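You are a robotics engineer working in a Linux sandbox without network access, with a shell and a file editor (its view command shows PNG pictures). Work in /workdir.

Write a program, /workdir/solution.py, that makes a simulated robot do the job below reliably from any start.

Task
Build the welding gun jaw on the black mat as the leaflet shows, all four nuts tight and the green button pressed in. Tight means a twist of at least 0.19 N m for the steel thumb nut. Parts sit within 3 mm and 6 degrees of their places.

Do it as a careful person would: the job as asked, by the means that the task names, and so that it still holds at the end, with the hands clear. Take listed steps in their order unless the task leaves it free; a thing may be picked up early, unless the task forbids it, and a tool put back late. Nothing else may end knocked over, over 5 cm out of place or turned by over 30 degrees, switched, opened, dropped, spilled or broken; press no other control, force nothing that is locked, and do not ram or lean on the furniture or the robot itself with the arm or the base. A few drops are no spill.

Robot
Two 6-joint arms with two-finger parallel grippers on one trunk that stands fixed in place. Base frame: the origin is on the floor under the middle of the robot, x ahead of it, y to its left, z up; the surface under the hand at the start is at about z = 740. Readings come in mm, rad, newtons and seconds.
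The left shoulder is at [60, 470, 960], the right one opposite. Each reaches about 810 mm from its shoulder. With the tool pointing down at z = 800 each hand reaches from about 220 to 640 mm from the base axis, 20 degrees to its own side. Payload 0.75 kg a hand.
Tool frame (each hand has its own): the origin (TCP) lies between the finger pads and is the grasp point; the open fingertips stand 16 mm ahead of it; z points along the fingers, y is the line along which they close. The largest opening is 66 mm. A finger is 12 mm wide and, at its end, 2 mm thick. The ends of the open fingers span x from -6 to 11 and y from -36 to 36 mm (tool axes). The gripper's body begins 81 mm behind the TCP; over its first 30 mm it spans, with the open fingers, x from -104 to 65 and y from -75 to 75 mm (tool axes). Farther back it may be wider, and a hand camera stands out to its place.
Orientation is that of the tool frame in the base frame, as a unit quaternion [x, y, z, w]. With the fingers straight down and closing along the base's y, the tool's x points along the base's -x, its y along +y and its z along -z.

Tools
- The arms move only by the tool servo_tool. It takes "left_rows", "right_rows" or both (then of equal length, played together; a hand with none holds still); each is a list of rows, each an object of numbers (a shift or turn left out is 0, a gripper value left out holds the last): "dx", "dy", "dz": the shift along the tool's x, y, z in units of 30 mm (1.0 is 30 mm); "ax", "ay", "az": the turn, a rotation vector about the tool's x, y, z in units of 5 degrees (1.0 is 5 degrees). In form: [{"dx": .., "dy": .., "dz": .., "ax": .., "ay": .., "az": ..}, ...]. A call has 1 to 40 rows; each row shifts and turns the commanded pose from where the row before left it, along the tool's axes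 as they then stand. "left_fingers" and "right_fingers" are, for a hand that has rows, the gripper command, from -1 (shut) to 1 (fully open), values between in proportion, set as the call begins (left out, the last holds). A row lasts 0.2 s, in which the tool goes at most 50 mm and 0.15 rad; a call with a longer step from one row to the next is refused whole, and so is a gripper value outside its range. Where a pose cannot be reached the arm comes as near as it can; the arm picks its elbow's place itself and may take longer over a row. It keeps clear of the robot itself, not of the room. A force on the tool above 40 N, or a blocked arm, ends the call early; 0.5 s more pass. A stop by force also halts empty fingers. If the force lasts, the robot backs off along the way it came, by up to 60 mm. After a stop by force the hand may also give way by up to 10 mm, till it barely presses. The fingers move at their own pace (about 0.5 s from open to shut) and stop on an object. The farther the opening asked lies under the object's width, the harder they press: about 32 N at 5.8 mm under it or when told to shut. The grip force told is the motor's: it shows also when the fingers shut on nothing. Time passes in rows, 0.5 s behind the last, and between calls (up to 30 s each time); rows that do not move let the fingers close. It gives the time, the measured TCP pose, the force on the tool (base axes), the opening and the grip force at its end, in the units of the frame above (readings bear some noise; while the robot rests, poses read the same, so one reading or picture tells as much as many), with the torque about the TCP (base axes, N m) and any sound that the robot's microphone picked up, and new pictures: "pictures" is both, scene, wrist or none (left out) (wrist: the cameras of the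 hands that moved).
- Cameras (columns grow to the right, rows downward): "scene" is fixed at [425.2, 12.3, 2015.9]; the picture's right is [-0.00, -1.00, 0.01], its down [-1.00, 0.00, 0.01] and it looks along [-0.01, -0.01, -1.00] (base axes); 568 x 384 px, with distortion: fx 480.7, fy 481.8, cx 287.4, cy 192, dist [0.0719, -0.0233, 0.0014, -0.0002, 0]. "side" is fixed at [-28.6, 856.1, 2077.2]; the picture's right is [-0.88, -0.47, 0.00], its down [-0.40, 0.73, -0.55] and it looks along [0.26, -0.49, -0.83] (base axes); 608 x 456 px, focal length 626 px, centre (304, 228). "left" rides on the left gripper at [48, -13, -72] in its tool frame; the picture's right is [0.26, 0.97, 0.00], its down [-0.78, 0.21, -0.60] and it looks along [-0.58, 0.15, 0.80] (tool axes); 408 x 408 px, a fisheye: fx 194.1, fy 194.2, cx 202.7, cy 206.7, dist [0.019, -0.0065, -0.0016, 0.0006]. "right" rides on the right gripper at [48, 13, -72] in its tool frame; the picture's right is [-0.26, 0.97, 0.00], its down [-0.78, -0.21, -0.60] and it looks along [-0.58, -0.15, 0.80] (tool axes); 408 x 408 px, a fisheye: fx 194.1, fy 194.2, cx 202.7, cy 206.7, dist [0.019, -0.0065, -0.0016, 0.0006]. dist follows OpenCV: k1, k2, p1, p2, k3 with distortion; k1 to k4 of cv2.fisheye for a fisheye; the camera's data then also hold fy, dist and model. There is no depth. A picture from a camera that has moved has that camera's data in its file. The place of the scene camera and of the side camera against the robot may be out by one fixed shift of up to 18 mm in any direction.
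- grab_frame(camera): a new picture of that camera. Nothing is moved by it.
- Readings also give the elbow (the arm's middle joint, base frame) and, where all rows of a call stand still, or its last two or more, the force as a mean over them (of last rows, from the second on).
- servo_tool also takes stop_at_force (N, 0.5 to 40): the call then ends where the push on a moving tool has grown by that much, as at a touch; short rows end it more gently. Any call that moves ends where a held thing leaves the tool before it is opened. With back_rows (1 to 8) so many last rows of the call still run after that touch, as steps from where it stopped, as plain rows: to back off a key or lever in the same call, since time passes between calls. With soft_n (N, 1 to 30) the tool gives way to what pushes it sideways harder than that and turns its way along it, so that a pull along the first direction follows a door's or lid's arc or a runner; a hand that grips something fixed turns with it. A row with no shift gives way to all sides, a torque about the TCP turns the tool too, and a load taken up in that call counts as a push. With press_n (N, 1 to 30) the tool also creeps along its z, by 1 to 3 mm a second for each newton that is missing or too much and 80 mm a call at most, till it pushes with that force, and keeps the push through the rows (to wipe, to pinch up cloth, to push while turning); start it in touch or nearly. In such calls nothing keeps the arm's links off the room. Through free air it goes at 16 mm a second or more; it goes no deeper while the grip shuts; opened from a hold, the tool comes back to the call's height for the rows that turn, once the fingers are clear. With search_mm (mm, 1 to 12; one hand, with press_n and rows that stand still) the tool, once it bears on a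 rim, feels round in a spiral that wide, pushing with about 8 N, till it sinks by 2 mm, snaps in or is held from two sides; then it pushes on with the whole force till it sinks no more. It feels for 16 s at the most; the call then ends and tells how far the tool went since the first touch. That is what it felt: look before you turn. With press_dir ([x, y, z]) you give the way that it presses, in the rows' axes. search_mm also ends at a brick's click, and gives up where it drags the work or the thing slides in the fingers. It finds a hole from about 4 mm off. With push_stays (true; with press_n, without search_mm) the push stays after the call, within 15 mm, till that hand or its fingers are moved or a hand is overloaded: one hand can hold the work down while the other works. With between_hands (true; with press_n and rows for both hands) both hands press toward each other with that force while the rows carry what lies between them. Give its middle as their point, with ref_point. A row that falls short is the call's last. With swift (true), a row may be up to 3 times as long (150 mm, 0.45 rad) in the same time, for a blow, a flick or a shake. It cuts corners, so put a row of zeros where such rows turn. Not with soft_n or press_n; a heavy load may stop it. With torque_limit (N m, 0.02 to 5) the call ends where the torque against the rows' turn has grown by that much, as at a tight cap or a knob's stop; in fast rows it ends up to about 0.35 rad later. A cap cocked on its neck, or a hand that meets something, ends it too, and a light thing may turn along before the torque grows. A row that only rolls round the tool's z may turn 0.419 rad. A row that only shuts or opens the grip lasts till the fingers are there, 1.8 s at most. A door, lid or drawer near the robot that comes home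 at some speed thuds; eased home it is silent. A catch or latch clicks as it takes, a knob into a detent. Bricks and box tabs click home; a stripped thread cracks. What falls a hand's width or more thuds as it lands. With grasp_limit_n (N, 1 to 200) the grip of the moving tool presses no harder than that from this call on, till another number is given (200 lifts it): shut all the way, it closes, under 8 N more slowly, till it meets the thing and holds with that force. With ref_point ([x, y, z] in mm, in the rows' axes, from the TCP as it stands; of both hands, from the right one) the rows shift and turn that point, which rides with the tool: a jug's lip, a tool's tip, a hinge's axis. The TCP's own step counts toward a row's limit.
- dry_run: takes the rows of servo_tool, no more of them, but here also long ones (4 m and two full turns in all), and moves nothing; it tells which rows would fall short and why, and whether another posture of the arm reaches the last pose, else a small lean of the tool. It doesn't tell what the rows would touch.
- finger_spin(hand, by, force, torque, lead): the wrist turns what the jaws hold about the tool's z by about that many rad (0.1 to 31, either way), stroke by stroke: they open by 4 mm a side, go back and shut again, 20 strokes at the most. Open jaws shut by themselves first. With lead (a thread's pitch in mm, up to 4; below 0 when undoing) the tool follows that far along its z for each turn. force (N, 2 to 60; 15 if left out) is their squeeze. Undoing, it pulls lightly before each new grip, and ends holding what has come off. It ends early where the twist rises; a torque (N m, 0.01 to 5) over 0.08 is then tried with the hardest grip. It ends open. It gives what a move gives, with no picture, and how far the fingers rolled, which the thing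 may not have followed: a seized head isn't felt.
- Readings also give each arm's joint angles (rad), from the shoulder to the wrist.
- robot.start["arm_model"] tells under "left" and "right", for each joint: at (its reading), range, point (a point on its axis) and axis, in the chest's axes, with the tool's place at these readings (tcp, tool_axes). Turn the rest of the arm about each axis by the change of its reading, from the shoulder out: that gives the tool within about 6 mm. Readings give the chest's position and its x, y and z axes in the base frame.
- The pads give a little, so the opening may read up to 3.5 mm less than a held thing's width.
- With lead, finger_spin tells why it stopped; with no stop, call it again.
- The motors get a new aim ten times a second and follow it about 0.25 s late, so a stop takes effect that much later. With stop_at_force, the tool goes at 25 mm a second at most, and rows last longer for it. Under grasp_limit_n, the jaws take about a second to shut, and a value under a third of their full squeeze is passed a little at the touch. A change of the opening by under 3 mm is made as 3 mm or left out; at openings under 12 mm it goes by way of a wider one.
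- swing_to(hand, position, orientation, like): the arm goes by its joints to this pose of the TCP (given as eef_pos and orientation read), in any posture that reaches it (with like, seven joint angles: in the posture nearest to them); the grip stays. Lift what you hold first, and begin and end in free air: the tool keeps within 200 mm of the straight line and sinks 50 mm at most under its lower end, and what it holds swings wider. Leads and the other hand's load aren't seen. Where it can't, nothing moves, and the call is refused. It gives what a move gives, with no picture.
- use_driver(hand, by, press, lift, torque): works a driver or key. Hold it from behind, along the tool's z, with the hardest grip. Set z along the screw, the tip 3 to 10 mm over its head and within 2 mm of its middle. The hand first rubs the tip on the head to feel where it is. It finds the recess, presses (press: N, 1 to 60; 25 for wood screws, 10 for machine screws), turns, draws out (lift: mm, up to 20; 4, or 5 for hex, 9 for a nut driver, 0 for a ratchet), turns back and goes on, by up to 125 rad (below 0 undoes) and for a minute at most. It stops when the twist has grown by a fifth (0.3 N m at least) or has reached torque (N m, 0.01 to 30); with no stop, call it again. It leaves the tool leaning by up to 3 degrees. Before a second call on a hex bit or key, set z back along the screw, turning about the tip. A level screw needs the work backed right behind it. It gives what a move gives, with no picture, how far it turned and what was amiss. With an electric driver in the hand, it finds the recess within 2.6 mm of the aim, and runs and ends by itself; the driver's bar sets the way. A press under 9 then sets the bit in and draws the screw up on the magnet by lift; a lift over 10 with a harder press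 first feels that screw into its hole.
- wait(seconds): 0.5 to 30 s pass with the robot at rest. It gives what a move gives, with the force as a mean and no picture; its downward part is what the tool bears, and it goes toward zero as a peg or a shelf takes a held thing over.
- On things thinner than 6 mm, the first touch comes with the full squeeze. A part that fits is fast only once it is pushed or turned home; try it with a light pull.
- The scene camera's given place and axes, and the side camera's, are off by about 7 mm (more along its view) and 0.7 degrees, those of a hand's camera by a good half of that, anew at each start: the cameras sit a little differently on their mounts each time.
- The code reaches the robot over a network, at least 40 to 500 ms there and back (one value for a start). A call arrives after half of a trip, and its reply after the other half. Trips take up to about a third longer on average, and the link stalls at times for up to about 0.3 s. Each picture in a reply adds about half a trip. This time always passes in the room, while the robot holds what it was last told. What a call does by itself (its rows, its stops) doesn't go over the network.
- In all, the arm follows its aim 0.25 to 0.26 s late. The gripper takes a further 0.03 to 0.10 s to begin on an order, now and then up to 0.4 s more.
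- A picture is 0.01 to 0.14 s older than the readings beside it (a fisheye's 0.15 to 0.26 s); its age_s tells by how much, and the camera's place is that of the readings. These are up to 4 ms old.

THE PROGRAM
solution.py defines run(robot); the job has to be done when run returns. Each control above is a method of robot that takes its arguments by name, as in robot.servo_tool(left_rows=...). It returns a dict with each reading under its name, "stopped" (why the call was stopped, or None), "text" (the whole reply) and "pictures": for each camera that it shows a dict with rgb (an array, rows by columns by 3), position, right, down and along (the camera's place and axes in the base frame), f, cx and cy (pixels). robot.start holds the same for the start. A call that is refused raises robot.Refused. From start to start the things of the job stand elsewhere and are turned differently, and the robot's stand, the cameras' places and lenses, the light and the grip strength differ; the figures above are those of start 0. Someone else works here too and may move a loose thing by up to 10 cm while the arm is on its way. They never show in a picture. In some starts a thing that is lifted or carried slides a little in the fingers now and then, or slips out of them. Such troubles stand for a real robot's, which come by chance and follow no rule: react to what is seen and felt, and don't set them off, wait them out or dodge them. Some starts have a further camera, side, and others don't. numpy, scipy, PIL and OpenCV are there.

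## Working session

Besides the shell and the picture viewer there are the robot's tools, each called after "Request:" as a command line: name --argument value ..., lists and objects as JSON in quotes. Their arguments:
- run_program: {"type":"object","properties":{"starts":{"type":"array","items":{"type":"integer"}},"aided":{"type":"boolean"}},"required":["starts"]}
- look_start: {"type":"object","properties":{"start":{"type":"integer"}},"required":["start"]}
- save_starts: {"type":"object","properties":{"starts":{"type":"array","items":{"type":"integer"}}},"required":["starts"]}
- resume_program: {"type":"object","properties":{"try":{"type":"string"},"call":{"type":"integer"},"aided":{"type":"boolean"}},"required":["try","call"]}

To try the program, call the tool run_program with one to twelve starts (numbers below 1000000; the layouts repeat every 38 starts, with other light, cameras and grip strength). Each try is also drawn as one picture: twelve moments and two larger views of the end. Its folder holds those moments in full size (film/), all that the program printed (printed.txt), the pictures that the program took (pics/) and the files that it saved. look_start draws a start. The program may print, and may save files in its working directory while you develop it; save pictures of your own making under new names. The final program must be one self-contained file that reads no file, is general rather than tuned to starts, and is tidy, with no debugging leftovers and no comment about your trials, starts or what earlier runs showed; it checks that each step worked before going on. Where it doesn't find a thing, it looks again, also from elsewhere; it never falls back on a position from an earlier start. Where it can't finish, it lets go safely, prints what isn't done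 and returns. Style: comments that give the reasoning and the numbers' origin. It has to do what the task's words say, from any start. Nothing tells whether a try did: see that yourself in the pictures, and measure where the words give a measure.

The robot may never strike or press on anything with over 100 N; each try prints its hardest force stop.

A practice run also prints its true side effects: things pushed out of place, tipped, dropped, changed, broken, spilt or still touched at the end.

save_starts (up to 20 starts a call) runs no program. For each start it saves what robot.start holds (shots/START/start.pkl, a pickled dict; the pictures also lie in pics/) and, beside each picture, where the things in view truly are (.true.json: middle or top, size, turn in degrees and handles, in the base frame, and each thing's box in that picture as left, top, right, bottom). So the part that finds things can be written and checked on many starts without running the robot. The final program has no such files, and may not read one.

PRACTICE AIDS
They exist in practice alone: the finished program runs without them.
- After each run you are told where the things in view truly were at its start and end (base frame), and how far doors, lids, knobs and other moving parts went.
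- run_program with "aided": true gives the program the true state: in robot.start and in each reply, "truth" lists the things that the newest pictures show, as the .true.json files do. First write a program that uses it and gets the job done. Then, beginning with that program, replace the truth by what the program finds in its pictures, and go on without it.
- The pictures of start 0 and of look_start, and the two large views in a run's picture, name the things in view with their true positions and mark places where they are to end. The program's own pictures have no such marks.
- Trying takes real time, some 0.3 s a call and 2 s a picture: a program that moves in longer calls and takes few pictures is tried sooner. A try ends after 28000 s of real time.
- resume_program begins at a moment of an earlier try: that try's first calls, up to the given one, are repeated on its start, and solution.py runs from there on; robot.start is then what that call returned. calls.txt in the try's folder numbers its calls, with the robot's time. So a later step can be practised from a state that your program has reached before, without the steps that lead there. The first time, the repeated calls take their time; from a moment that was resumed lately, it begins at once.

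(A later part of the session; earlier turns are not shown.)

```bash
cd /workdir; cat src/e_arm*
```

```text
# ----------------------------------------------------------------------------------------------
# The arms. Link lengths and ranges are those of robot.start["arm_model"].
# ----------------------------------------------------------------------------------------------
ELBOW = np.array([59.55, 0, 300])
UPPER_ARM, KINK, FOREARM, HAND = norm(ELBOW), np.arctan2(ELBOW[0], ELBOW[2]), 300.0, 199.8
# A little inside the ranges, and away from a straight elbow or wrist, where rows fall short.
LOWEST = np.array([-170, -95, 11.2 + 19, -120, 14, -168]) * DEG
HIGHEST = np.array([170, 66, 165, 120, 121, 168]) * DEG
OPEN = 66.0
DOWN = np.diag([-1.0, 1, -1])


class Trouble(Exception):
    """A step has not worked; whoever catches this looks again."""


def quaternion_to_matrix(q):
    q = unit(q) * np.sign(q[3] or 1)
    return rot(unit(q[:3]) * 2 * np.arctan2(norm(q[:3]), q[3]))


def matrix_to_quaternion(R):
    v = rotvec(R)
    return [*(unit(v) * np.sin(norm(v) / 2)), np.cos(norm(v) / 2)]


class Tool(Frame):
    """Where a tool truly is, given its joint readings.

    The readings miss the truth by six joint offsets, four joints' sag under gravity and a shifted,
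    tilted shoulder mount. What these leave (about 1 mm) is this frame's own error, which holds
    nearby and fades as the arm moves on.
    """
    LOCAL = spread(0.9, 0.22)

    class Errors:
        def __init__(self, belief):
            self.values = np.zeros(16)
            belief.add(self, np.diag(np.r_[np.array([1.8, 1.8, 1.8, 2.5, 2, 2, 0.5, 0.5, 0.5, 0.5]) * DEG, 3, 3, 3, [0.4 * DEG] * 3] ** 2))

        def absorb(self, step):
            self.values += step

    def __init__(self, belief, shoulder, q):
        super().__init__(belief, None, self.LOCAL)
        self.shoulder, self.q, self.rest, self.errors = shoulder, q, np.zeros(6), self.Errors(belief)
        self.payload = 0.0  # kg between the fingers
        self.absorb(np.zeros(6))

    def chain(self, q):
        """The pose that joint angles q give a flawless arm, and each joint's place and axis."""
        waist = rot(Z * q[0])
        upper = waist @ rot(Y * q[1])
        lower = upper @ rot(Y * q[2])
        rolled = lower @ rot(Z * q[3])
        R = rolled @ rot(Y * q[4]) @ rot(Z * q[5])
        elbow = self.shoulder + upper @ ELBOW
        wrist = elbow + FOREARM * lower[:, 2]
        return (pose(wrist + HAND * R[:, 2], R), np.array([self.shoulder, self.shoulder, elbow, wrist, wrist, wrist]),
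                np.array([Z, waist[:, 1], upper[:, 1], lower[:, 2], rolled[:, 1], R[:, 2]]))

    def solve(self, T):
        """The flawless arm's joint angles for one or many poses, elbow up (straight if out of reach)."""
        x, y, z = np.moveaxis(T[..., :3, 3] - HAND * T[..., :3, 2] - self.shoulder, -1, 0)
        bend = np.arccos(np.clip((x * x + y * y + z * z - UPPER_ARM ** 2 - FOREARM ** 2) / (2 * UPPER_ARM * FOREARM), -1, 1))
        waist = np.arctan2(y, x)
        pitch = np.arctan2(np.hypot(x, y), z) - np.arctan2(FOREARM * np.sin(bend), UPPER_ARM + FOREARM * np.cos(bend)) + bend
        side = np.stack([-np.sin(waist), np.cos(waist), 0 * waist], -1)
        ahead = np.stack([np.cos(waist) * np.sin(pitch), np.sin(waist) * np.sin(pitch), np.cos(pitch)], -1)
        M = np.stack([np.cross(side, ahead), side, ahead], -2) @ T[..., :3, :3]
        return np.stack([waist, pitch - bend - KINK, bend + KINK, np.arctan2(M[..., 1, 2], M[..., 0, 2]),
                         np.arccos(np.clip(M[..., 2, 2], -1, 1)), np.arctan2(M[..., 2, 1], -M[..., 2, 0])], -1)

    def loads(self, q, links=1.0):
        """Gravity's torque (N m) on each joint, from the payload and about 0.8, 0.8 and 1 kg in the three links."""
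        T, places, axes = self.chain(q)
        centres = np.array([(places[1] + places[2]) / 2, (places[2] + places[3]) / 2, (places[3] + T[:3, 3]) / 2, T[:3, 3]])
        masses = np.c_[links * np.array([[0, 0, 0], [0.8, 0.8, 1], [0, 0.8, 1], [0, 0, 1], [0, 0, 1], [0, 0, 0]]), np.full(6, self.payload)]
        moments = masses @ centres - masses.sum(1, keepdims=True) * places
        return 9.8e-3 * (moments[:, 0] * axes[:, 1] - moments[:, 1] * axes[:, 0])

    def bent(self, q):
        return self.errors.values[:6] + np.r_[0, self.errors.values[6:10], 0] * self.loads(q)

    def mount(self):
        return nudged(pose(self.shoulder), self.errors.values[10:]) @ pose(-self.shoulder)

    def truly(self, q):
        return nudged(self.mount() @ self.chain(q + self.bent(q))[0], self.rest)

    def readings_for(self, T):
        """The joint readings at which the tool is truly at T."""
        q = self.solve(inverse(self.mount()) @ nudged(T, -self.rest))
        return q - self.bent(q)

    def slack(self, T):
        """How far (rad) the joints stay inside their working ranges at one or many poses; below 0 is out of reach."""
        q = self.solve(inverse(self.mount()) @ T)
        read = q - self.bent(self.q)
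        return np.minimum(np.minimum(read - LOWEST, HIGHEST - read).min(-1), q[..., 2] - LOWEST[2])

    def absorb(self, step):
        self.rest = self.rest + step
        self.known = None

    @property
    def T(self):
        if self.known is None:
            self.known = self.truly(self.q)
        return self.known

    def slopes(self):
        J = super().slopes()
        T, places, axes = self.chain(self.q + self.bent(self.q))
        joints = np.c_[np.cross(axes, T[:3, 3] - places), axes].T
        J[:, self.errors.slot] = np.c_[joints, (joints * self.loads(self.q))[:, 1:5], carry(T[:3, 3] - self.shoulder)]
        return J

    def moved_to(self, q):
        way = norm(q - self.q)
        if way > 1e-4:
            stays = np.exp(-way / (30 * DEG))
            J = np.zeros((6, len(self.belief.P)))
            J[:, self.slot] = stays * np.eye(6)
            self.belief.replace(self, J)
            # The second term is the encoders' step of 0.088 degrees.
            self.loosen((1 - stays ** 2) * self.LOCAL + spread(0.2, 0.04))
            self.q, self.rest, self.known = q, stays * self.rest, None


class Arm:
    """Moves one hand to true poses, allowing for the joints' friction."""

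    def __init__(self, robot, belief, side):
        self.robot, self.side = robot, side
        self.sign = 1 if side == "left" else -1
        start = robot.start
        self.tool = Tool(belief, np.array([60.0, 470 * self.sign, 960]), self.angles(start))
        told = pose(start[side + "_eef_pos"], quaternion_to_matrix(start[side + "_orientation"]))
        self.lens_box = inverse(told) @ View(start["pictures"][side]).told
        self.camera = Frame(belief, self.lens_box, spread((3.2, 2.5, 3.8), 0.35), self.tool)
        self.wood, self.calibrated = None, False  # the bench's colour in this camera; whether its mount is known
        self.aim = None  # the commanded pose, while it is known
        self.learned, self.droop = np.zeros((2, 6)), np.zeros(6)
        self.lean = np.zeros(6)  # which way each joint was last drawn
        self.held, self.held_width, self.source = None, 0.0, None  # the part in the fingers, its width, and where it lay
        self.tried = []  # the tool's poses in earlier attempts at the present step
        self.read(start)

    def angles(self, reply):
        q = np.array(reply[self.side + "_joint angles"])[[0, 1, 3, 4, 5, 6]]
        return q * [-self.sign, 1, 1, -self.sign, 1, -self.sign]

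    def read(self, reply):
        self.reply = reply
        self.tool.moved_to(self.angles(reply))
        self.width = reply[self.side + "_width"]
        self.force = np.array(reply.get(self.side + "_mean force") or reply[self.side + "_force"])
        if reply.get("stopped"):
            self.aim = None
        return reply

    @property
    def T(self):
        return self.tool.T

    @property
    def q(self):
        return self.tool.q

    def radial(self, place):
        """The level direction from the shoulder to a place."""
        return unit((place - self.tool.shoulder) * (1, 1, 0))

    def within_reach(self, T):
        """T, drawn towards the shoulder as far as the elbow needs it."""
        for _ in range(150):
            if self.tool.solve(inverse(self.tool.mount()) @ T)[2] > LOWEST[2]:
                break
            T = shifted(T, -1.2 * self.radial(T[:3, 3] - HAND * T[:3, 2]))
        return T

    def barred(self, T, points):
        """How much higher each of the gripper's points at T would have to be for the robot to let it go there.

        It keeps its hands off its own platform by the joints' readings, however far off those are. The bounds are dry_run's.
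        """
        if points[:, 0].min() > 240:
            return -np.inf
        read = apply(self.tool.chain(self.tool.readings_for(T))[0] @ inverse(T), points)
        return np.where(read[:, 0] < 183, 838 - read[:, 2], -np.inf)

    def by_wrist(self, T, point):
        """The small motion (up or down, and a turn about point) after which T needs only the wrist's joints to move.

        They have far less friction than the shoulder and the elbow.
        """
        present, wanted = (U[:3, 3] - HAND * U[:3, 2] - point for U in (self.T, T))
        rise = (present[2] - np.sqrt(wanted @ wanted - present[:2] @ present[:2])) * Z
        return pose(point + rise, turn_onto(wanted, present - rise)) @ pose(-point)

    def pieces(self, opening):
        """The gripper's shapes with their poses in the tool frame."""
        return [(FINGERS[s], pose((0, s * opening / 2, 0))) for s in (1, -1)] + [(BODY, np.eye(4)), (LENS_BOX, self.lens_box)]

    def play(self, q):
        """Reading minus command of each joint while its angle rises (row 0) or falls (row 1).

        Friction holds a joint anywhere between the two, and grows with the load that it lifts.
        """
        load = self.tool.loads(q)
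        rising = [-0.12, 0.22, -0.1, -0.13, -0.12, -0.2]
        falling = [0.18, 0.55 + 0.24 * load[1], 0.8, 0.13, 0.25, 0.2]
        # The motors allow for the links' weight, but not for the payload's.
        yielding = self.tool.loads(q, 0) * (0, 0.2, 0.4, 0.6, 0.6, 0)
        return (np.array([rising, falling]) + yielding) * DEG + self.learned + self.droop

    def command_for(self, q, before):
        """The commanded joint angles that draw the joints from before to q.

        A joint that hardly has to move keeps its side of the play, since crossing it jolts the arm.
        """
        rising, falling = self.play(q)
        self.lean = np.clip(self.lean + (q - before) / (0.05 * DEG), -1, 1)
        return q - (rising + falling) / 2 - self.lean * (rising - falling) / 2

    def learn(self, q, before):
        """After a free move from before towards q: mends the play of the joints that have moved, or should have."""
        miss = np.clip(self.q - q, -0.8 * DEG, 0.8 * DEG) * (abs(self.lean) == 1) * (np.maximum(abs(self.q - before), abs(q - before)) > 0.15 * DEG)
        self.learned[(self.lean < 0).astype(int), range(6)] += 0.2 * miss
        self.droop += 0.3 * miss

    def rows(self, aims, pace):
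        """Rows that take the command through these poses, at most pace mm or pace / 300 rad each."""
        rows = []
        for aim in aims:
            step = gap(self.aim, aim)
            count = int(max(norm(step[:3]) / pace, norm(step[3:]) / min(pace / 300, 0.14))) + 1
            for _ in range(count):
                R = self.aim[:3, :3]
                rows.append(dict(zip(("dx", "dy", "dz", "ax", "ay", "az"), map(float, np.r_[step[:3] / 30 @ R, step[3:] / (5 * DEG) @ R] / count))))
                self.aim = nudged(self.aim, step / count)
        return rows

    @property
    def emptied(self):
        """Whether what the fingers held has got out of them."""
        return self.held is not None and self.width < self.held_width - 3.5

    def order(self, control, **arguments):
        try:
            return self.read(control(**arguments))
        except self.robot.Refused as refusal:
            self.aim = None
            raise Trouble(f"the {self.side} arm refused: {refusal}")

    def servo(self, rows, opening=None, **options):
        if opening is not None:
            options[self.side + "_fingers"] = float(np.clip(2 * opening / OPEN - 1, -1, 1))
        return self.order(self.robot.servo_tool, **{self.side + "_rows": rows}, **options)

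    def push(self, force):
        """Presses straight down for two seconds, which leaves the command unknown."""
        self.aim = None
        return self.servo([{}] * 10, press_n=force, press_dir=list(map(float, -self.T[2, :3])))

    def swing(self, q):
        """Goes to joint readings q by an absolute order, which also makes the command known again."""
        q = self.command_for(q, self.q)
        aim = self.tool.chain(q)[0]
        like = np.insert(q * [-self.sign, 1, 1, -self.sign, 1, -self.sign], 2, 0)
        self.aim = aim
        self.order(self.robot.swing_to, hand=self.side, position=list(map(float, aim[:3, 3])),
                   orientation=list(map(float, matrix_to_quaternion(aim[:3, :3]))), like=list(map(float, like)))
        if self.aim is None:
            raise Trouble(f"the {self.side} hand was stopped: {self.reply['stopped']}")

    def follow(self, path, pace=45, picture=False, free=True, **options):
        """Follows a path of joint readings; free says that nothing will touch the hand on the way."""
        if self.aim is None:  # after a stop the command is unknown by as much as the joints' play
            self.lean = np.zeros(6)
            try:
                self.swing(self.q)
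            except Trouble:  # as right beside the robot's own platform; then the readings have to do
                self.aim = self.tool.chain(self.q)[0]
        start = self.q
        rows = self.rows([self.tool.chain(self.command_for(q, before))[0] for q, before in zip(path, [start] + list(path))], pace)
        rows += [{}] * (2 if picture else 1)  # a fisheye's picture is up to 0.26 s old
        while rows:
            call, rows = rows[:40], rows[40:]
            reply = self.servo(call, pictures="wrist" if picture and not rows else "none", **options)
            if reply["stopped"] and "torque_limit" in options and "torque" in reply["stopped"]:
                break
            if reply["stopped"]:
                raise Trouble(f"the {self.side} hand was stopped: {reply['stopped']}")
        if self.emptied:
            raise Trouble(f"the {self.held.kind.name} has slipped out")
        if free and len(path):
            # Friction leaves the tool 5 mm off at most; if it is held back by more, the robot has changed the command.
            if norm(gap(self.tool.truly(path[-1]), self.T)[:3]) < 10:
                self.learn(path[-1], start)
            else:
                self.aim = None
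        return reply

    def line(self, *poses, step=20.0):
        """Joint readings along straight ways through these true poses, at most step mm apart."""
        path = []
        for T, U in zip((self.T,) + poses, poses):
            way = gap(T, U)
            count = int(max(norm(way[:3]) / step, norm(way[3:]) / max(step / 200, 0.05))) + 1
            path += [self.tool.readings_for(self.within_reach(nudged(T, way * (k + 1) / count))) for k in range(count)]
        return path
```

```bash
cd /workdir; cat src/i_hands* src/k_main*
```

```text
# ----------------------------------------------------------------------------------------------
# Looking, travelling, picking up and putting down
# ----------------------------------------------------------------------------------------------
def leaning(lean, towards, looks):
    """The tool pointing down with its camera looking along azimuth looks, then leaned towards an azimuth."""
    return rot(np.array([np.sin(towards), -np.cos(towards), 0]) * lean) @ rot(Z * looks) @ DOWN


def azimuth(v):
    return np.arctan2(v[1], v[0])


class Hands:
    def __init__(self, robot):
        self.scene = Finder()
        self.arms = [Arm(robot, self.scene, side) for side in ("left", "right")]
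        self.busy = None  # the arm that is over the bench; the other one is parked
        self.lost = []  # (kind, last place) of the parts that have gone astray
        self.misses = {}  # how many searches in a row have failed, by kind
        self.upset = False  # a step has been broken off, and the hand is wherever that happened

    def ground(self, arm):
        return Ground([thing for thing in self.scene.things if thing is not arm.held])

    def home(self, arm):
        return pose((330, 640 * arm.sign, 1000), DOWN)

    def park(self):
        if self.busy:
            arm = self.busy
            arm.follow(self.ground(arm).route(arm, self.home(arm)), opening=OPEN)
            arm.swing(arm.q)
            self.busy = None

    def travel(self, arm, T, ground=None, **options):
        """Goes to T, or as near above it as is safe."""
        if self.busy is not arm:
            self.park()
        self.busy, ground = arm, ground or self.ground(arm)
        T = arm.within_reach(shifted(T, Z * max(ground.rise(arm, T), 0)))
        return arm.follow(ground.route(arm, T), 32 if arm.held else 45, **options)

    def look(self, arm, unsure=None):
        """Learns from the picture of the arm's last move, or from a new one."""
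        if arm.side not in (arm.reply.get("pictures") or {}):
            arm.follow([], picture=True)
        view = self.scene.take(arm, arm.reply["pictures"].pop(arm.side))
        view.steadied = self.scene.steady(view, (arm.held, unsure))
        if thing := arm.held:  # it may have slid along the pads, or swung between them
            pads = pose((PAD_X, 0, TIP_Z - 5))
            swung = [pads @ pose(R=rot(Y * swing * DEG)) @ inverse(pads) @ thing.local
                     for swing in ((0,) if thing.kind in SMALL else (0, 20, -20, 40, -40, 60, -60))]
            pivots = [carry((T - pads)[:3, 3]) for T in swung]
            self.track(thing, [view], others=[(T, M @ spread((4, 0.3, 4), (0.5, 10, 0.5)) @ M.T) for T, M in zip(swung, pivots)])
        return view

    def glance(self, arm, unsure=None):
        view = self.look(arm, unsure)
        self.scene.drop_views()
        return view

    def track(self, thing, views, least=0.45, others=()):
        """Fits one thing to pictures, and gives the share of its lines found, or 0 if that isn't above least.

        Unless it plainly is where it should be, it is tried with more doubt, and then in others (pose, doubt).
        """
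        believed, best = thing.local, (least,)
        doubt = about_middle(thing.kind, believed, thing.wobble(2.5, 4))
        for k, (T, extra) in enumerate([(believed, 0 * doubt), (believed, doubt), *others]):
            thing.local = T
            thing.loosen(extra)
            match = self.scene.fit(views, [thing], least=3)
            thing.loosen(-extra)
            worth = match.share() - 0.15 * (k > 1) if match else 0  # a wide search also finds chance likenesses
            if worth > best[0]:
                best = (worth, T, extra, match)
                if worth > 0.7:
                    break
        thing.local = believed
        if len(best) == 1:
            return 0
        _, thing.local, extra, match = best
        thing.loosen(extra)
        match.keep()
        return match.share()

    def viewpoint(self, arm, place, turn, back=45, height=60):
        """A pose from which the camera sees a place at a slant between the open fingers, turned so far from the arm's line.

        Close to the robot's platform there is no room to stand back, and the hand goes farther round.
        """
        towards = azimuth(arm.radial(place))
        lean = np.arcsin(np.clip((norm((place - arm.tool.shoulder)[:2]) - back - 550) / HAND, 0, 0.55))
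        for looks in towards + turn + np.copysign(35 * DEG, turn) * np.arange(4):
            position = place + height * Z - back * rot(Z * looks)[:, 0]
            if position[0] > 235:
                break
        return pose(position, leaning(lean, towards, looks))

    def round_about(self, place):
        """Five (arm, pose) stations that cover 15 cm round a place."""
        arm = self.nearest_arm(place)
        places = [place + rot(Z * azimuth(arm.radial(place))) @ (x, y, 0) for x, y in ((-70, -65), (-70, 65), (0, 0), (50, 65), (50, -65))]
        return [(arm, self.viewpoint(arm, place, turn * DEG, 30, 125)) for place, turn in zip(places, (25, -25, 0, -35, 35))]

    def visit(self, stations):
        """Takes views from some (arm, pose) stations."""
        ground = Ground(self.scene.things)
        self.scene.drop_views()
        for arm, T in stations:
            self.travel(arm, T, ground, picture=True, opening=OPEN)
            self.look(arm)
        return self.scene.views

    def nearest_arm(self, place):
        """The busy arm if it reaches well enough."""
        return min(self.arms, key=lambda arm: max(norm((place - arm.tool.shoulder)[:2]), 640) + 10 * (arm is not self.busy) + 0.01 * norm(place - arm.tool.shoulder))

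    def look_round(self, thing):
        """Takes views of a thing from two sides."""
        arm, thing.sure = self.nearest_arm(thing.middle), False
        turns = (35 * DEG, -35 * DEG)[::1 if arm.q[5] < 0 else -1]
        return self.visit([(arm, self.viewpoint(arm, thing.middle, turn, 45, 60 if thing.kind in SMALL else 100)) for turn in turns])

    def examine(self, thing):
        """Makes sure of what a loose thing is and how it lies, and tells whether it is there; if not, it is forgotten."""
        views = self.look_round(thing)
        if thing.kind in SMALL:
            found = self.scene.confirm(thing) or not thing.doubtful and self.track(thing, views, 0.72)
        else:
            if thing.kind is CYLINDER:
                self.scene.turn_about(thing)
            found = self.track(thing, views, 0.55)
        self.scene.drop_views()
        thing.sure = True
        if not found and thing.doubtful:
            self.scene.vacant.append(thing.middle)
            self.scene.forget(thing)
        elif not found:
            self.lose(thing)
        return found

    def stations(self, arm, again=False):
        """Rows of views that cover the bench: some looking ahead, and one back towards the robot.

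        A second round stands between the places of the first and also looks farther out.
        """
        ys = np.array((620, 480, 340, 200, 60) if arm.sign > 0 else (-400, -240, -80)) - 70 * again
        rows = ((410, 0, 28), (520, 22, 28), (600, 35, 20), (350, 0, None)) if again else ((370, 0, 28), (540, 22, 28), (330, 0, None))
        for row, (x, lean, turn) in enumerate(rows):
            for i, y in enumerate(ys[::(-1) ** row]):
                towards = azimuth(arm.radial(np.array([x, y, 0])))
                looks = (-1) ** (i + again) * turn * DEG if turn else towards - arm.sign * (150 - 45 * (i % 2)) * DEG
                yield arm.within_reach(pose((x, y, 885), leaning(lean * DEG, towards, looks)))

    def search(self, kind, near=None):
        """Looks for one more thing of a kind: round where it last was, closely at what is unexplained, and all over the bench."""
        scene, misses = self.scene, self.misses.get(kind, 0)
        real = lambda: sum(not thing.doubtful for thing in scene.all(kind))
        known = real()
        if misses or near is not None:
            scene.vacant = []
        rounds = [[] if near is None else self.round_about(near)]
        rounds += [[(arm, shifted(T, (-20 * misses, 25 * misses, 0))) for arm in self.arms for T in self.stations(arm, again)] for again in (True, False)]
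        for k, stations in enumerate(rounds * (misses < 3)):
            if stations:
                relief = Relief(self.visit(stations))
                scene.find_small(relief) if kind in SMALL else scene.find_large(kind, relief, scene.views)
                scene.drop_views()
            if k == 1:  # a small part hardly stands out of the bright arms
                scene.unknown[6:6] = [apply(thing.T, (x, 0, 30)) for thing in scene.all(STRAIGHT, HOOKED) if not thing.built
                                      for x in ((0, 30, 60, 90, 120) if thing.kind is STRAIGHT else (-60, -30, 0, 25))]
            for _ in range((8, 20, 8)[k] * (kind in SMALL)):
                scene.unknown = scene.unexplained(scene.unknown)
                doubtful = [thing for thing in scene.all(*SMALL) if thing.doubtful]
                if real() > known or not (doubtful or scene.unknown):
                    break
                if not doubtful:
                    place = scene.unknown.pop(0)
                    doubtful = [scene.put(kind, kind.resting(np.eye(3), *place[:2], place[2] - 8), scene.LOOSE)]
                    doubtful[0].doubtful = True
                self.examine(doubtful[0])
            if real() > known:
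                self.misses[kind] = 0
                return
        self.misses[kind] = misses + 1
        raise Trouble(f"the {kind.name} was not found")

    def take_stock(self):
        """Makes sure that every part is known before any is touched, since the hands can only keep clear of those."""
        scene = self.scene
        for thing in scene.all(*SMALL):
            if thing.doubtful:
                self.examine(thing)
        self.lost = [(kind, None) for kind in scene.lacking((*MOVABLE, TRAY))]
        return True

    def lose(self, thing):
        self.scene.drop_views()
        self.scene.forget(thing)
        self.lost.append((thing.kind, np.r_[thing.middle[:2], TABLE + 15]))

    def close_on(self, thing, leg):
        """Closes the fingers on a thing as a leg of a plan says."""
        arm, start = leg["arm"], leg["start"]
        grip = inverse(leg["seen at"]) @ start["tool"]
        arm.tried.append(start["tool"])
        self.travel(arm, thing.T @ grip, picture=True, opening=start["opening"])
        seen = self.track(thing, [self.look(arm, thing)], 0.5)
        self.scene.drop_views()
        if not seen or norm(thing.T[:3, 3] - leg["seen at"][:3, 3]) > 8:
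            raise Trouble(f"the {thing.kind.name} has moved")
        arm.follow(arm.line(shifted(thing.T @ grip, 10 * along_pads(thing.T @ grip)), thing.T @ grip), 12, picture=True, free=False)
        self.glance(arm)
        miss = lambda: gap(arm.T, thing.T @ grip)[:3] @ arm.T[:3, :3]
        if (abs(miss()) > (1.5, 2.5, 1.0)).any():
            arm.follow(arm.line(thing.T @ grip), 12, free=False)
        if (abs(miss()) > (5, 7, 5)).any():
            raise Trouble(f"the hand does not get at the {thing.kind.name}")
        arm.servo([{}] * 3, opening=0)
        if not -3.5 < arm.width - leg["width"] < 2.5:
            raise Trouble(f"the fingers shut to {arm.width:.0f} mm on the {thing.kind.name}")

    def take_hold(self, arm, thing):
        """The pads have centred the thing and squared it to themselves; the rest of its pose stays as seen."""
        arm.held, arm.held_width, arm.tool.payload, thing.sure = thing, arm.width, thing.kind.mass, False
        arm.source = dict(part=thing.T, tool=arm.T, rise=1.0, opening=arm.width + 10)
        thing.hang_on(arm.tool)
        thing.loosen(about_middle(thing.kind, thing.local, spread((0.5, 3, 0.5), (3, 1, 3))))
        R, point = thing.local[:3, :3], np.array([PAD_X, 0, TIP_Z - 5])
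        if thing.kind.profile:
            centre = thing.local[:3, 3] + R[:, 2] * (R[:, 2] @ (point - thing.local[:3, 3]))
            square = [R[:, 2]]
        else:
            place = min((thing.local @ place for place, *_ in thing.kind.grips), key=lambda T: norm(T[:3, 3] - point) - 200 * abs(T[1, 1]))
            centre, square = place[:3, 3], [place[:3, 0], place[:3, 2]]
        J = np.zeros((1 + len(square), len(self.scene.P)))
        J[:, thing.slot] = [carry(centre - thing.local[:3, 3])[1]] + [np.r_[0, 0, 0, np.cross(axis, Y)] for axis in square]
        self.scene.observe(J, -np.r_[centre[1], np.array(square)[:, 1]], np.r_[0.3, [0.7 * DEG] * len(square)])

    def held_grip(self, arm):
        """The grip as it has turned out, in the form that the planner takes."""
        thing = arm.held
        if thing.kind.profile:
            side = thing.local[1, :3]
            thing.local = thing.local @ flat_pose(0, 0, 0, np.arctan2(-side[0], side[1]))
        return dict(T=inverse(thing.local)[None], width=np.array([arm.width + 1]), cost=np.zeros(1))

    def let_go(self, arm, opening, parent=None):
        thing, arm.held, arm.tool.payload = arm.held, None, 0.0
        thing.hang_on(parent)
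        arm.servo([{}] * 3, opening=opening)
        arm.droop[:] = 0
        return thing

    def bring(self, arm, stops):
        """Takes the held part to above one of stops and gives the leg's end, or None if it can't be put there as it is held.

        A grip never turns out quite as planned, and the part may swing on the way.
        """
        thing = arm.held
        for _ in range(3):
            leg = Planner(self.scene, self.arms, thing).plan(stops, (), self.held_grip(arm), [arm], 4)
            if not leg:
                break
            grip = thing.local
            self.travel(arm, leg["end"]["tool"], picture=True)
            seen = thing in self.glance(arm).used or thing.kind in SMALL  # a small one may hardly show against the fingers
            if seen and norm(gap(grip, thing.local)[3:]) < 6 * DEG:
                return leg["end"]
        return None

    def put_down(self, arm, end):
        thing = arm.held
        target = end["part"] @ inverse(thing.local)
        try:
            arm.follow(arm.line(shifted(target, (6 + end["rise"]) * Z), shifted(target, (end["rise"] - 0.5) * Z)), 10, free=False)
        except Trouble:  # it has met something or slipped out, and is best left there
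            self.lose(self.let_go(arm, end["opening"]))
            raise
        self.let_go(arm, end["opening"])
        thing.reset(end["part"], about_middle(thing.kind, end["part"], RESTING + spread((2, 2, 0.5), (0, 0, 3))))
        arm.follow(arm.line(shifted(arm.T, 25 * along_pads(arm.T))), 15, free=False)

    def set_aside(self, arm):
        """Lays the held part on a free spot. If it hangs too askew for that, it goes back to where it came from."""
        thing = arm.held
        end = self.bring(arm, Planner(self.scene, self.arms, thing).spots(thing.middle))
        if not end:
            end = arm.source
            self.travel(arm, end["tool"])
            thing.local = inverse(end["tool"]) @ end["part"]  # the bench levels it again
        self.put_down(arm, end)

    def recover(self):
        """After a mishap: gets the busy hand up and empty."""
        arm = self.busy
        self.scene.drop_views()
        if arm is None:
            return
        arm.servo([{}] * 2)
        arm.aim = None
        if arm.emptied:
            self.lose(self.let_go(arm, OPEN / 2))
        elif not arm.held:
            arm.servo([{}] * 3, opening=arm.width + 8)
        arm.follow(arm.line(shifted(arm.T, max(self.ground(arm).rise(arm, arm.T), 40) * Z)), 15, picture=True, free=False)
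        self.glance(arm)
        if arm.held:
            self.set_aside(arm)

    def persist(self, step, *arguments, patience=8):
        """Repeats a step until it says that it is done, clearing up after each mishap."""
        mishaps = []
        for _ in range(3 * patience):
            try:
                if self.upset:
                    self.recover()
                self.upset = False
                while self.lost:
                    kind, near = self.lost.pop()
                    if self.scene.lacking([kind]):
                        self.search(kind, near)
                if step(*arguments):
                    return
            except Trouble as trouble:
                self.upset = True
                mishaps.append(str(trouble))
                if len(mishaps) >= patience:
                    break
        raise Trouble("; ".join(dict.fromkeys(mishaps)) or "the step came to no end")


def run(robot):
    builder = Builder(robot)
    try:
        builder.build()
    except Exception as error:  # whatever it was, the hand must not stay in the work
        builder.upset = True
        print("Giving up:", error)
    builder.leave()
    undone = builder.undone()
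    print("Not done: " + ", ".join(undone) if undone else "The jaw is built, its nuts are tight and the button is in.")
```

```bash
cd /workdir; cat src/h_planner*
```

```text
# ----------------------------------------------------------------------------------------------
# Planning: where the gripper has room, how to hold a part, and how to get it from here to there
# ----------------------------------------------------------------------------------------------
def draw_heights(heights, corner, shape, T):
    """Raises a map of 1 mm cells to the upper side of a shape."""
    for piece in shape.pieces:
        if piece.planes is not None:
            cloud = apply(T, np.vstack([piece.skin[:, :3], piece.creases[:, :3], getattr(piece, "corners", piece.skin[:, :3])]))
            low, high = (np.clip(np.rint(end[:2] - corner).astype(int) + pad, 0, heights.shape) for end, pad in ((cloud.min(0), -5), (cloud.max(0), 6)))
            x, y = np.ogrid[low[0]:high[0], low[1]:high[1]]
            top, bottom = np.inf, -np.inf
            for plane in piece.planes:
                n = T[:3, :3] @ plane[:3]
                level = (plane[3] + n @ T[:3, 3] - n[0] * (x + corner[0]) - n[1] * (y + corner[1])) / (n[2] if abs(n[2]) > 1e-4 else 1e-4)
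                top, bottom = (np.minimum(top, level), bottom) if n[2] > -1e-4 else (top, np.maximum(bottom, level))
            cells = heights[low[0]:high[0], low[1]:high[1]]
            np.maximum(cells, np.where(top > bottom, top, 0), out=cells)


class Ground:
    """The height of everything on the bench. Hands come and go straight up and down, so this is all that they can meet."""
    CORNER, SIZE = np.array([100.0, -750]), (850, 1550)

    def __init__(self, things):
        self.heights = np.full(self.SIZE, TABLE, np.float32)
        for shape, T in [(PLATFORM, np.eye(4))] + [(thing.shape, thing.T) for thing in things]:
            draw_heights(self.heights, self.CORNER, shape, T)
        self.grown = {0: self.heights}

    @classmethod
    def cells(cls, points):
        return np.clip(np.rint(points[:, :2] - cls.CORNER).astype(np.int32), 0, np.int32(cls.SIZE) - 1)

    def under(self, points, margin):
        """The greatest height within margin (mm) of each point."""
        if margin not in self.grown:
            self.grown[margin] = cv2.dilate(self.heights, cv2.getStructuringElement(cv2.MORPH_ELLIPSE if margin < 9 else cv2.MORPH_RECT, (2 * margin + 1,) * 2))
        return self.grown[margin][tuple(self.cells(points).T)]

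    def wants(self, arm, T, openings):
        """The gripper's points at T, and how much higher each would have to be to clear the ground."""
        blade = FINGERS[1].cloud[FINGERS[1].cloud[:, 2] > -25]
        blades = apply(T, np.vstack([(blade + Y * opening / 2) * (1, side, 1) for opening in openings for side in (1, -1)]))
        rest = np.vstack([apply(U, shape.cloud) for shape, U in arm.pieces(max(openings))])
        rest = apply(T, rest[rest[:, 2] <= -25])
        # The blades are placed by sight to a millimetre or two; the rest of the gripper is known less well.
        points = np.vstack([blades, rest])
        return points, np.maximum(np.r_[self.under(blades, 2) + 0.8, self.under(rest, 7) + 5] - points[:, 2], arm.barred(T, points))

    def rise(self, arm, T):
        """How much higher than T the hand, with what it holds, has to be to travel safely."""
        points = apply(T, np.vstack([apply(U, shape.cloud[::3]) for shape, U in arm.pieces(OPEN) + arm.pieces(OPEN / 3)[:2]]))
        wanted = np.maximum(self.under(points, 13) + 18 - points[:, 2], arm.barred(T, points) + 5)
        if arm.held:  # it may swing between the pads; this allows for 20 degrees
            points = apply(T @ arm.held.local, arm.held.shape.cloud[::2])
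            wanted = np.r_[wanted, self.under(points, 13) + 14 + 0.35 * norm(points - T[:3, 3]) - points[:, 2]]
        return wanted.max()

    def route(self, arm, T):
        """Joint readings that take the hand up, across by its joints, and down to T."""
        lifts = np.maximum([self.rise(arm, U) for U in (arm.T, T)], 0.0)
        if arm.held and norm((T - arm.T)[:2, 3]) > 60:  # a load is carried above the tallest thing, known or not
            lifts = np.maximum(lifts, [TABLE + 85 - apply(U @ arm.held.local, arm.held.shape.cloud)[:, 2].min() for U in (arm.T, T)])
        for _ in range(12):
            ends = [arm.within_reach(shifted(U, Z * lift)) for U, lift in zip((arm.T, T), lifts)]
            first, last = (arm.tool.readings_for(end) for end in ends)
            shares = np.linspace(0, 1, int((abs(last - first) * (2, 2, 2, 1, 1, 1)).max() / 0.125) + 2)
            across = first + shares[:, None] * (last - first)
            wanted = max(self.rise(arm, arm.tool.truly(q)) for q in across)
            if wanted < 3:
                down = [arm.tool.readings_for(arm.within_reach(shifted(T, Z * lift))) for lift in np.linspace(lifts[1], 0, int(lifts[1] / 25) + 2)]
                return arm.line(ends[0], step=25) + list(across[1:]) + down[1:]
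            heights = np.array([end[2, 3] for end in ends])
            lifts += np.maximum(heights.min() + min(wanted, 40) + 3 - heights, 0)
        raise Trouble("no way is clear for the hand")


def grips_of(kind):
    """Every way to hold a kind of thing: the tool's pose in the thing's frame, the width, and a cost."""
    pinches = kind.grips
    if kind.profile:
        z0, z1, width = max(kind.profile, key=lambda step: step[2])
        heights = [(z1 - 8, 0), ((z0 + z1) / 2, 0.06), (z1 - 3.5, 0.3)] if z1 - z0 > 15 else [((z0 + z1) / 2, 0)]
        # Beside a wall or at the end of the reach, the pads may only get at the very end of a part.
        pinches = [pinch(Z * z, width, cost) for z, cost in heights + [(z0 - 1, 1), (z1 + 1, 1)] * (z1 - z0 > 10)]

    def sound(T, width):
        """Whether 3 mm of a turned part's flank lie between the pads, or the fingers are clear of another part's other pieces."""
        if kind.profile:
            x, _, z = apply(inverse(T), np.outer(np.arange(z0 + 0.25, z1, 0.5), Z)).T
            return np.sum((z < TIP_Z - 0.5) & (abs(x - PAD_X) < 5 + 0.2 * (TIP_Z - z))) >= 5
        return not kind.shape.sunk(apply(T, np.vstack([FINGERS[s].cloud[::2] + s * Y * (width / 2 + 2) for s in (1, -1)])), -1.2).any()

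    found = []
    for place, width, cost in pinches:
        for lean in np.arange(-180, 180, 7.5) if kind.profile else np.arange(-52.5, 53, 7.5):
            for turn in (0,) if kind.profile else (0, np.pi):
                for depth in (9, 6.5, 4, 2, 0.7)[::1 + (cost >= 1)]:  # how far the fingertips reach past the point
                    T = place @ pose(R=rot(Y * lean * DEG) @ DOWN @ rot(Z * turn)) @ pose((-PAD_X, 0, depth - TIP_Z))
                    if sound(T, width):
                        found.append((T, width, cost + 0.25 * (1 - depth / 9) ** 2 + 0.2 * (depth < 1)))
    return dict(zip(("T", "width", "cost"), map(np.array, zip(*found))))


def along_pads(T):
    """The way up from a grip along the pads' faces; it is plumb unless the closing axis slopes."""
    return unit(Z - T[2, 1] * T[:3, 1])


def look_alikes(kind, T):
    """The poses in which a thing takes up the same room as at T, including any flipped over."""
    if not kind.profile:
        return np.array([T, T @ flat_pose(0, 0, 0, np.pi)] if kind.two_faced else [T])
    axis = T[:3, 2]
    if abs(axis[2]) < 0.95:  # a lying part is taken with the fingers level, or nearly
        side = unit(np.cross(Z, axis))
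        T, turns = pose(T[:3, 3], np.c_[np.cross(side, axis), side, axis]), np.add.outer((0, 180), (0, 12, -12, 24, -24)).ravel()
    else:
        turns = range(0, 360, 15)
    flips = [np.eye(4), pose(Z * kind.height, rot(Y * np.pi))][:1 + kind.two_faced]
    return np.array([T @ flip @ flat_pose(0, 0, 0, turn * DEG) for flip in flips for turn in turns])


class Stop:
    """One pose of a part on its way, with the cost of each grip there.

    lift: how far the part has to move straight up or down here. drop: how far above it may be let go.
    fussy: the part is to be fitted here, which wants a firm grip and an upright tool.
    """

    def __init__(self, kind, T, lift=30, drop=0, fussy=False, cost=0.0):
        self.T, self.poses, self.lift, self.drop, self.fussy, self.cost = T, look_alikes(kind, T), lift, drop, fussy, cost

    def rate(self, arms, grips, grace=0):
        """Costs by arm, grip and look-alike, from the joints' ranges alone; grace (mm and degrees) eases the limits."""
        self.arms, self.grips, self.grace, self.checked = arms, grips, grace, {}
        self.tools = self.poses @ grips["T"][:, None]
        lifted = self.tools + np.outer(np.r_[Z * self.lift, 0], (0, 0, 0, 1))
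        lean = np.arccos(np.clip(-self.tools[..., 2, 2], -1, 1))
        costs = []
        for arm in arms:
            slack = np.minimum(arm.tool.slack(self.tools), arm.tool.slack(lifted))
            cost = self.cost + (1.5 if self.fussy else 0.25) * (lean / (45 * DEG)) ** 2 + 0.3 * np.exp(-np.maximum(slack, 0) / (7 * DEG))
            cost += 0.02 * abs(arm.tool.solve(self.tools)[..., 5])
            for T in arm.tried:  # what has failed once is better done from another side, by 25 degrees or more
                cosine = ((self.tools[..., :3, :3] * T[:3, :3]).sum((-2, -1)) - 1) / 2
                cost += 0.6 * (norm(self.tools[..., :3, 3] - T[:3, 3]) < 40) * np.exp(10 * (cosine - 1))
            cost[self.fussy & (grips["cost"] >= 1)] = np.inf
            costs.append(np.where((slack > (1.5 - grace) * DEG) & (lean < (56 + 2 * grace) * DEG), cost, np.inf))
        self.costs = np.array(costs)
        self.best = self.costs.min(-1)

    def check(self, a, g, judge):
        """Finds the best look-alike for which arm a with grip g truly has room."""
        if (a, g) in self.checked:
            return False
        best = (np.inf, None)
        for k in np.argsort(self.costs[a, g]):
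            if self.costs[a, g, k] >= best[0]:
                break
            extra, choice = judge(self.arms[a], self.tools[g, k], self.grips["width"][g], self.drop + self.grace)
            if self.costs[a, g, k] + extra < best[0]:
                best = (self.costs[a, g, k] + extra, dict(choice, tool=self.tools[g, k], part=self.poses[k], twin=inverse(self.T) @ self.poses[k]))
        self.best[a, g], self.checked[a, g] = best
        return True


class Planner:
    """Plans for one part in the scene as it now is."""
    GRIPS = {}

    def __init__(self, scene, arms, thing, stuck=()):
        """stuck: what has to count as fixed, besides the large things and the work."""
        self.scene, self.arms, self.thing, self.kind = scene, arms, thing, thing.kind
        others = [other for other in scene.things if other is not thing and other not in stuck]
        self.loose = [other for other in others if other.kind in SMALL and not other.built]
        self.ground, self.fixed = Ground([*others, *stuck]), Ground([*(other for other in others if other not in self.loose), *stuck])

    @classmethod
    def grips(cls, kind):
        if kind not in cls.GRIPS:
            cls.GRIPS[kind] = grips_of(kind)
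        return cls.GRIPS[kind]

    def judge(self, arm, T, width, drop):
        """The cost of the gripper's surroundings at T, with the opening, the rise and the small parts to clear away first."""
        best = (np.inf, {})
        for cost, opening in ((0, min(width + 16, OPEN)), (0.15, width + 7)):
            if self.fixed.wants(arm, T, (width, opening))[1].max() <= drop:
                points, wanted = self.ground.wants(arm, T, (width, opening))
                hits = points[wanted > drop, :2]
                blockers = {min(self.loose, key=lambda other: norm(other.middle[:2] - hit) - other.shape.radius) for hit in hits[::1 + len(hits) // 8]}
                rise = float(np.clip(wanted.max(), 0, drop))
                cost += 1.5 * len(blockers) + 0.025 * rise
                if cost < best[0]:
                    best = (cost, dict(opening=opening, rise=rise, blockers=blockers))
                if best[0] < 0.15:
                    break
        return best

    def riders(self, T):
        """The loose small parts that are on, in or under the way of this part at pose T."""
        heights = np.zeros(Ground.SIZE, np.float32)
        draw_heights(heights, Ground.CORNER, self.kind.shape, T)
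        cloud = apply(T, self.kind.shape.cloud)
        found = []
        for other in self.loose:
            covered = heights[tuple(Ground.cells(other.cloud).T)] > 0
            beneath = cloud[norm(cloud[:, :2] - other.middle[:2]) < other.shape.radius + 3, 2].min(initial=np.inf)
            if covered.mean() > 0.1 and other.cloud[:, 2].max() > beneath - 2:
                found.append(other)
        return found

    def can_lift(self, grace):
        return self.plan([Stop(self.kind, self.thing.T)], grace=grace) is not None

    def spots(self, near):
        """Stops on the bench not far from near: for each way to lie, the best for each arm and for a change of arms.

        A small part goes on bare wood, where it shows well. If room is short, a large one may lie partly on the mat or jut over the edge.
        """
        kind, small = self.kind, self.kind in SMALL
        bench = cv2.fillConvexPoly(np.zeros(Ground.SIZE, np.uint8), np.rint(self.scene.bench[:, 1::-1] - Ground.CORNER[::-1]).astype(np.int32), 1)
        heights = np.maximum(self.ground.heights, Ground(self.scene.ghosts * small).heights)
        inland, wood, level = (cv2.distanceTransform(np.uint8(area), cv2.DIST_L2, 5) for area in (bench, heights < TABLE + 0.5, heights < TABLE + 3))
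        wood = np.minimum(wood, inland)
        room = wood if small else level
        cells = np.argwhere((np.minimum(room, inland - 20 * (not small)) > 26)[::10, ::10]) * 10
        places = cells + Ground.CORNER
        reach = np.array([norm(places - arm.tool.shoulder[:2]) for arm in self.arms])
        awkward = np.maximum(reach - 540, 0) + 2 * np.maximum(340 - reach, 0) + np.maximum(290 - places[:, 0], 0)
        roomy = np.minimum(wood[tuple(cells.T)], 75) - 0.08 * norm(places - near[:2])
        # The cylinder is laid on its foot, or on the side that it lies on or the next.
        rests = [R for k, R in enumerate(kind.rests) if k == 0 or R[2] @ self.thing.T[2, :3] > 0.9 or self.thing.T[2, 2] < -0.9] if kind is CYLINDER else kind.rests[:3]
        stops = []
        for R in rests:
            upright = kind.profile and abs(R[2, 2]) > 0.99
            for yaw in (0,) if upright else np.arange(0, 180 if kind.two_faced else 360, 22.5) * DEG:
                T = kind.resting(rot(Z * yaw) @ R, 0, 0, TABLE)
                T = shifted(T, -apply(T, kind.centre) * (1, 1, 0))
                outline = apply(T, kind.shape.cloud[::1 + len(kind.shape.cloud) // 150])[:, :2]
                under = tuple(np.moveaxis(Ground.cells((places[:, None] + outline).reshape(-1, 2)).reshape(len(places), -1, 2), -1, 0))
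                clear = room[under].min(1)
                worth = np.where(clear > 12, roomy + np.minimum(clear, 30) - 40 * (wood[under] == 0).mean(1), -np.inf)
                for best in {np.argmax(worth - cost) for cost in (*awkward, awkward.max(0))}:
                    if clear[best] > 12:
                        lies = self.ground.under(places[best] + outline, 0).max() - TABLE
                        stops.append(Stop(kind, shifted(T, np.r_[places[best], lies]), cost=0.002 * (105 - worth[best])))
        return stops

    def plan(self, goals, between=(), grips=None, arms=None, grace=0):
        """The first leg (arm, grip, start, end, cost of all legs) of the cheapest way to one of goals, or None.

        Only the stops on the way that looks cheapest are checked for room, until one holds.
        """
        held, arms, grips = grips is not None, arms or self.arms, grips or self.grips(self.kind)
        stops = [Stop(self.kind, self.thing.T)] + list(goals) + list(between)
        for stop in stops:
            stop.rate(arms, grips, grace)
        if held:
            stops[0].best[:], stops[0].checked = 0, dict.fromkeys(np.ndindex(stops[0].best.shape), {})
        while True:
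            table = np.array([stop.best.ravel() for stop in stops])
            spent, ways = np.r_[0, np.full(len(stops) - 1, np.inf)], [[] for _ in stops]
            for _ in range(4):
                sources = (spent[:, None] + table).argmin(0)
                totals = (spent[:, None] + table).min(0) + np.tile(grips["cost"], len(arms)) + 1 + table
                better = [(k, totals[k].argmin()) for k in range(1, len(stops)) if totals[k].min() < spent[k] - 1e-9]
                for k, total, way in [(k, totals[k, c], ways[sources[c]] + [(sources[c], k, *divmod(c, len(grips["cost"])))]) for k, c in better]:
                    spent[k], ways[k] = total, way
            goal = 1 + spent[1:1 + len(goals)].argmin() if goals else 0
            if not ways[goal]:
                return None
            if not any(stops[k].check(a, g, self.judge) for *ends, a, g in ways[goal] for k in ends):
                _, end, a, g = ways[goal][0]
                return {"arm": arms[a], "width": grips["width"][g], "seen at": stops[0].T, "start": stops[0].checked[a, g],
                        "stop": stops[end], "end": stops[end].checked[a, g], "cost": spent[goal]}
```

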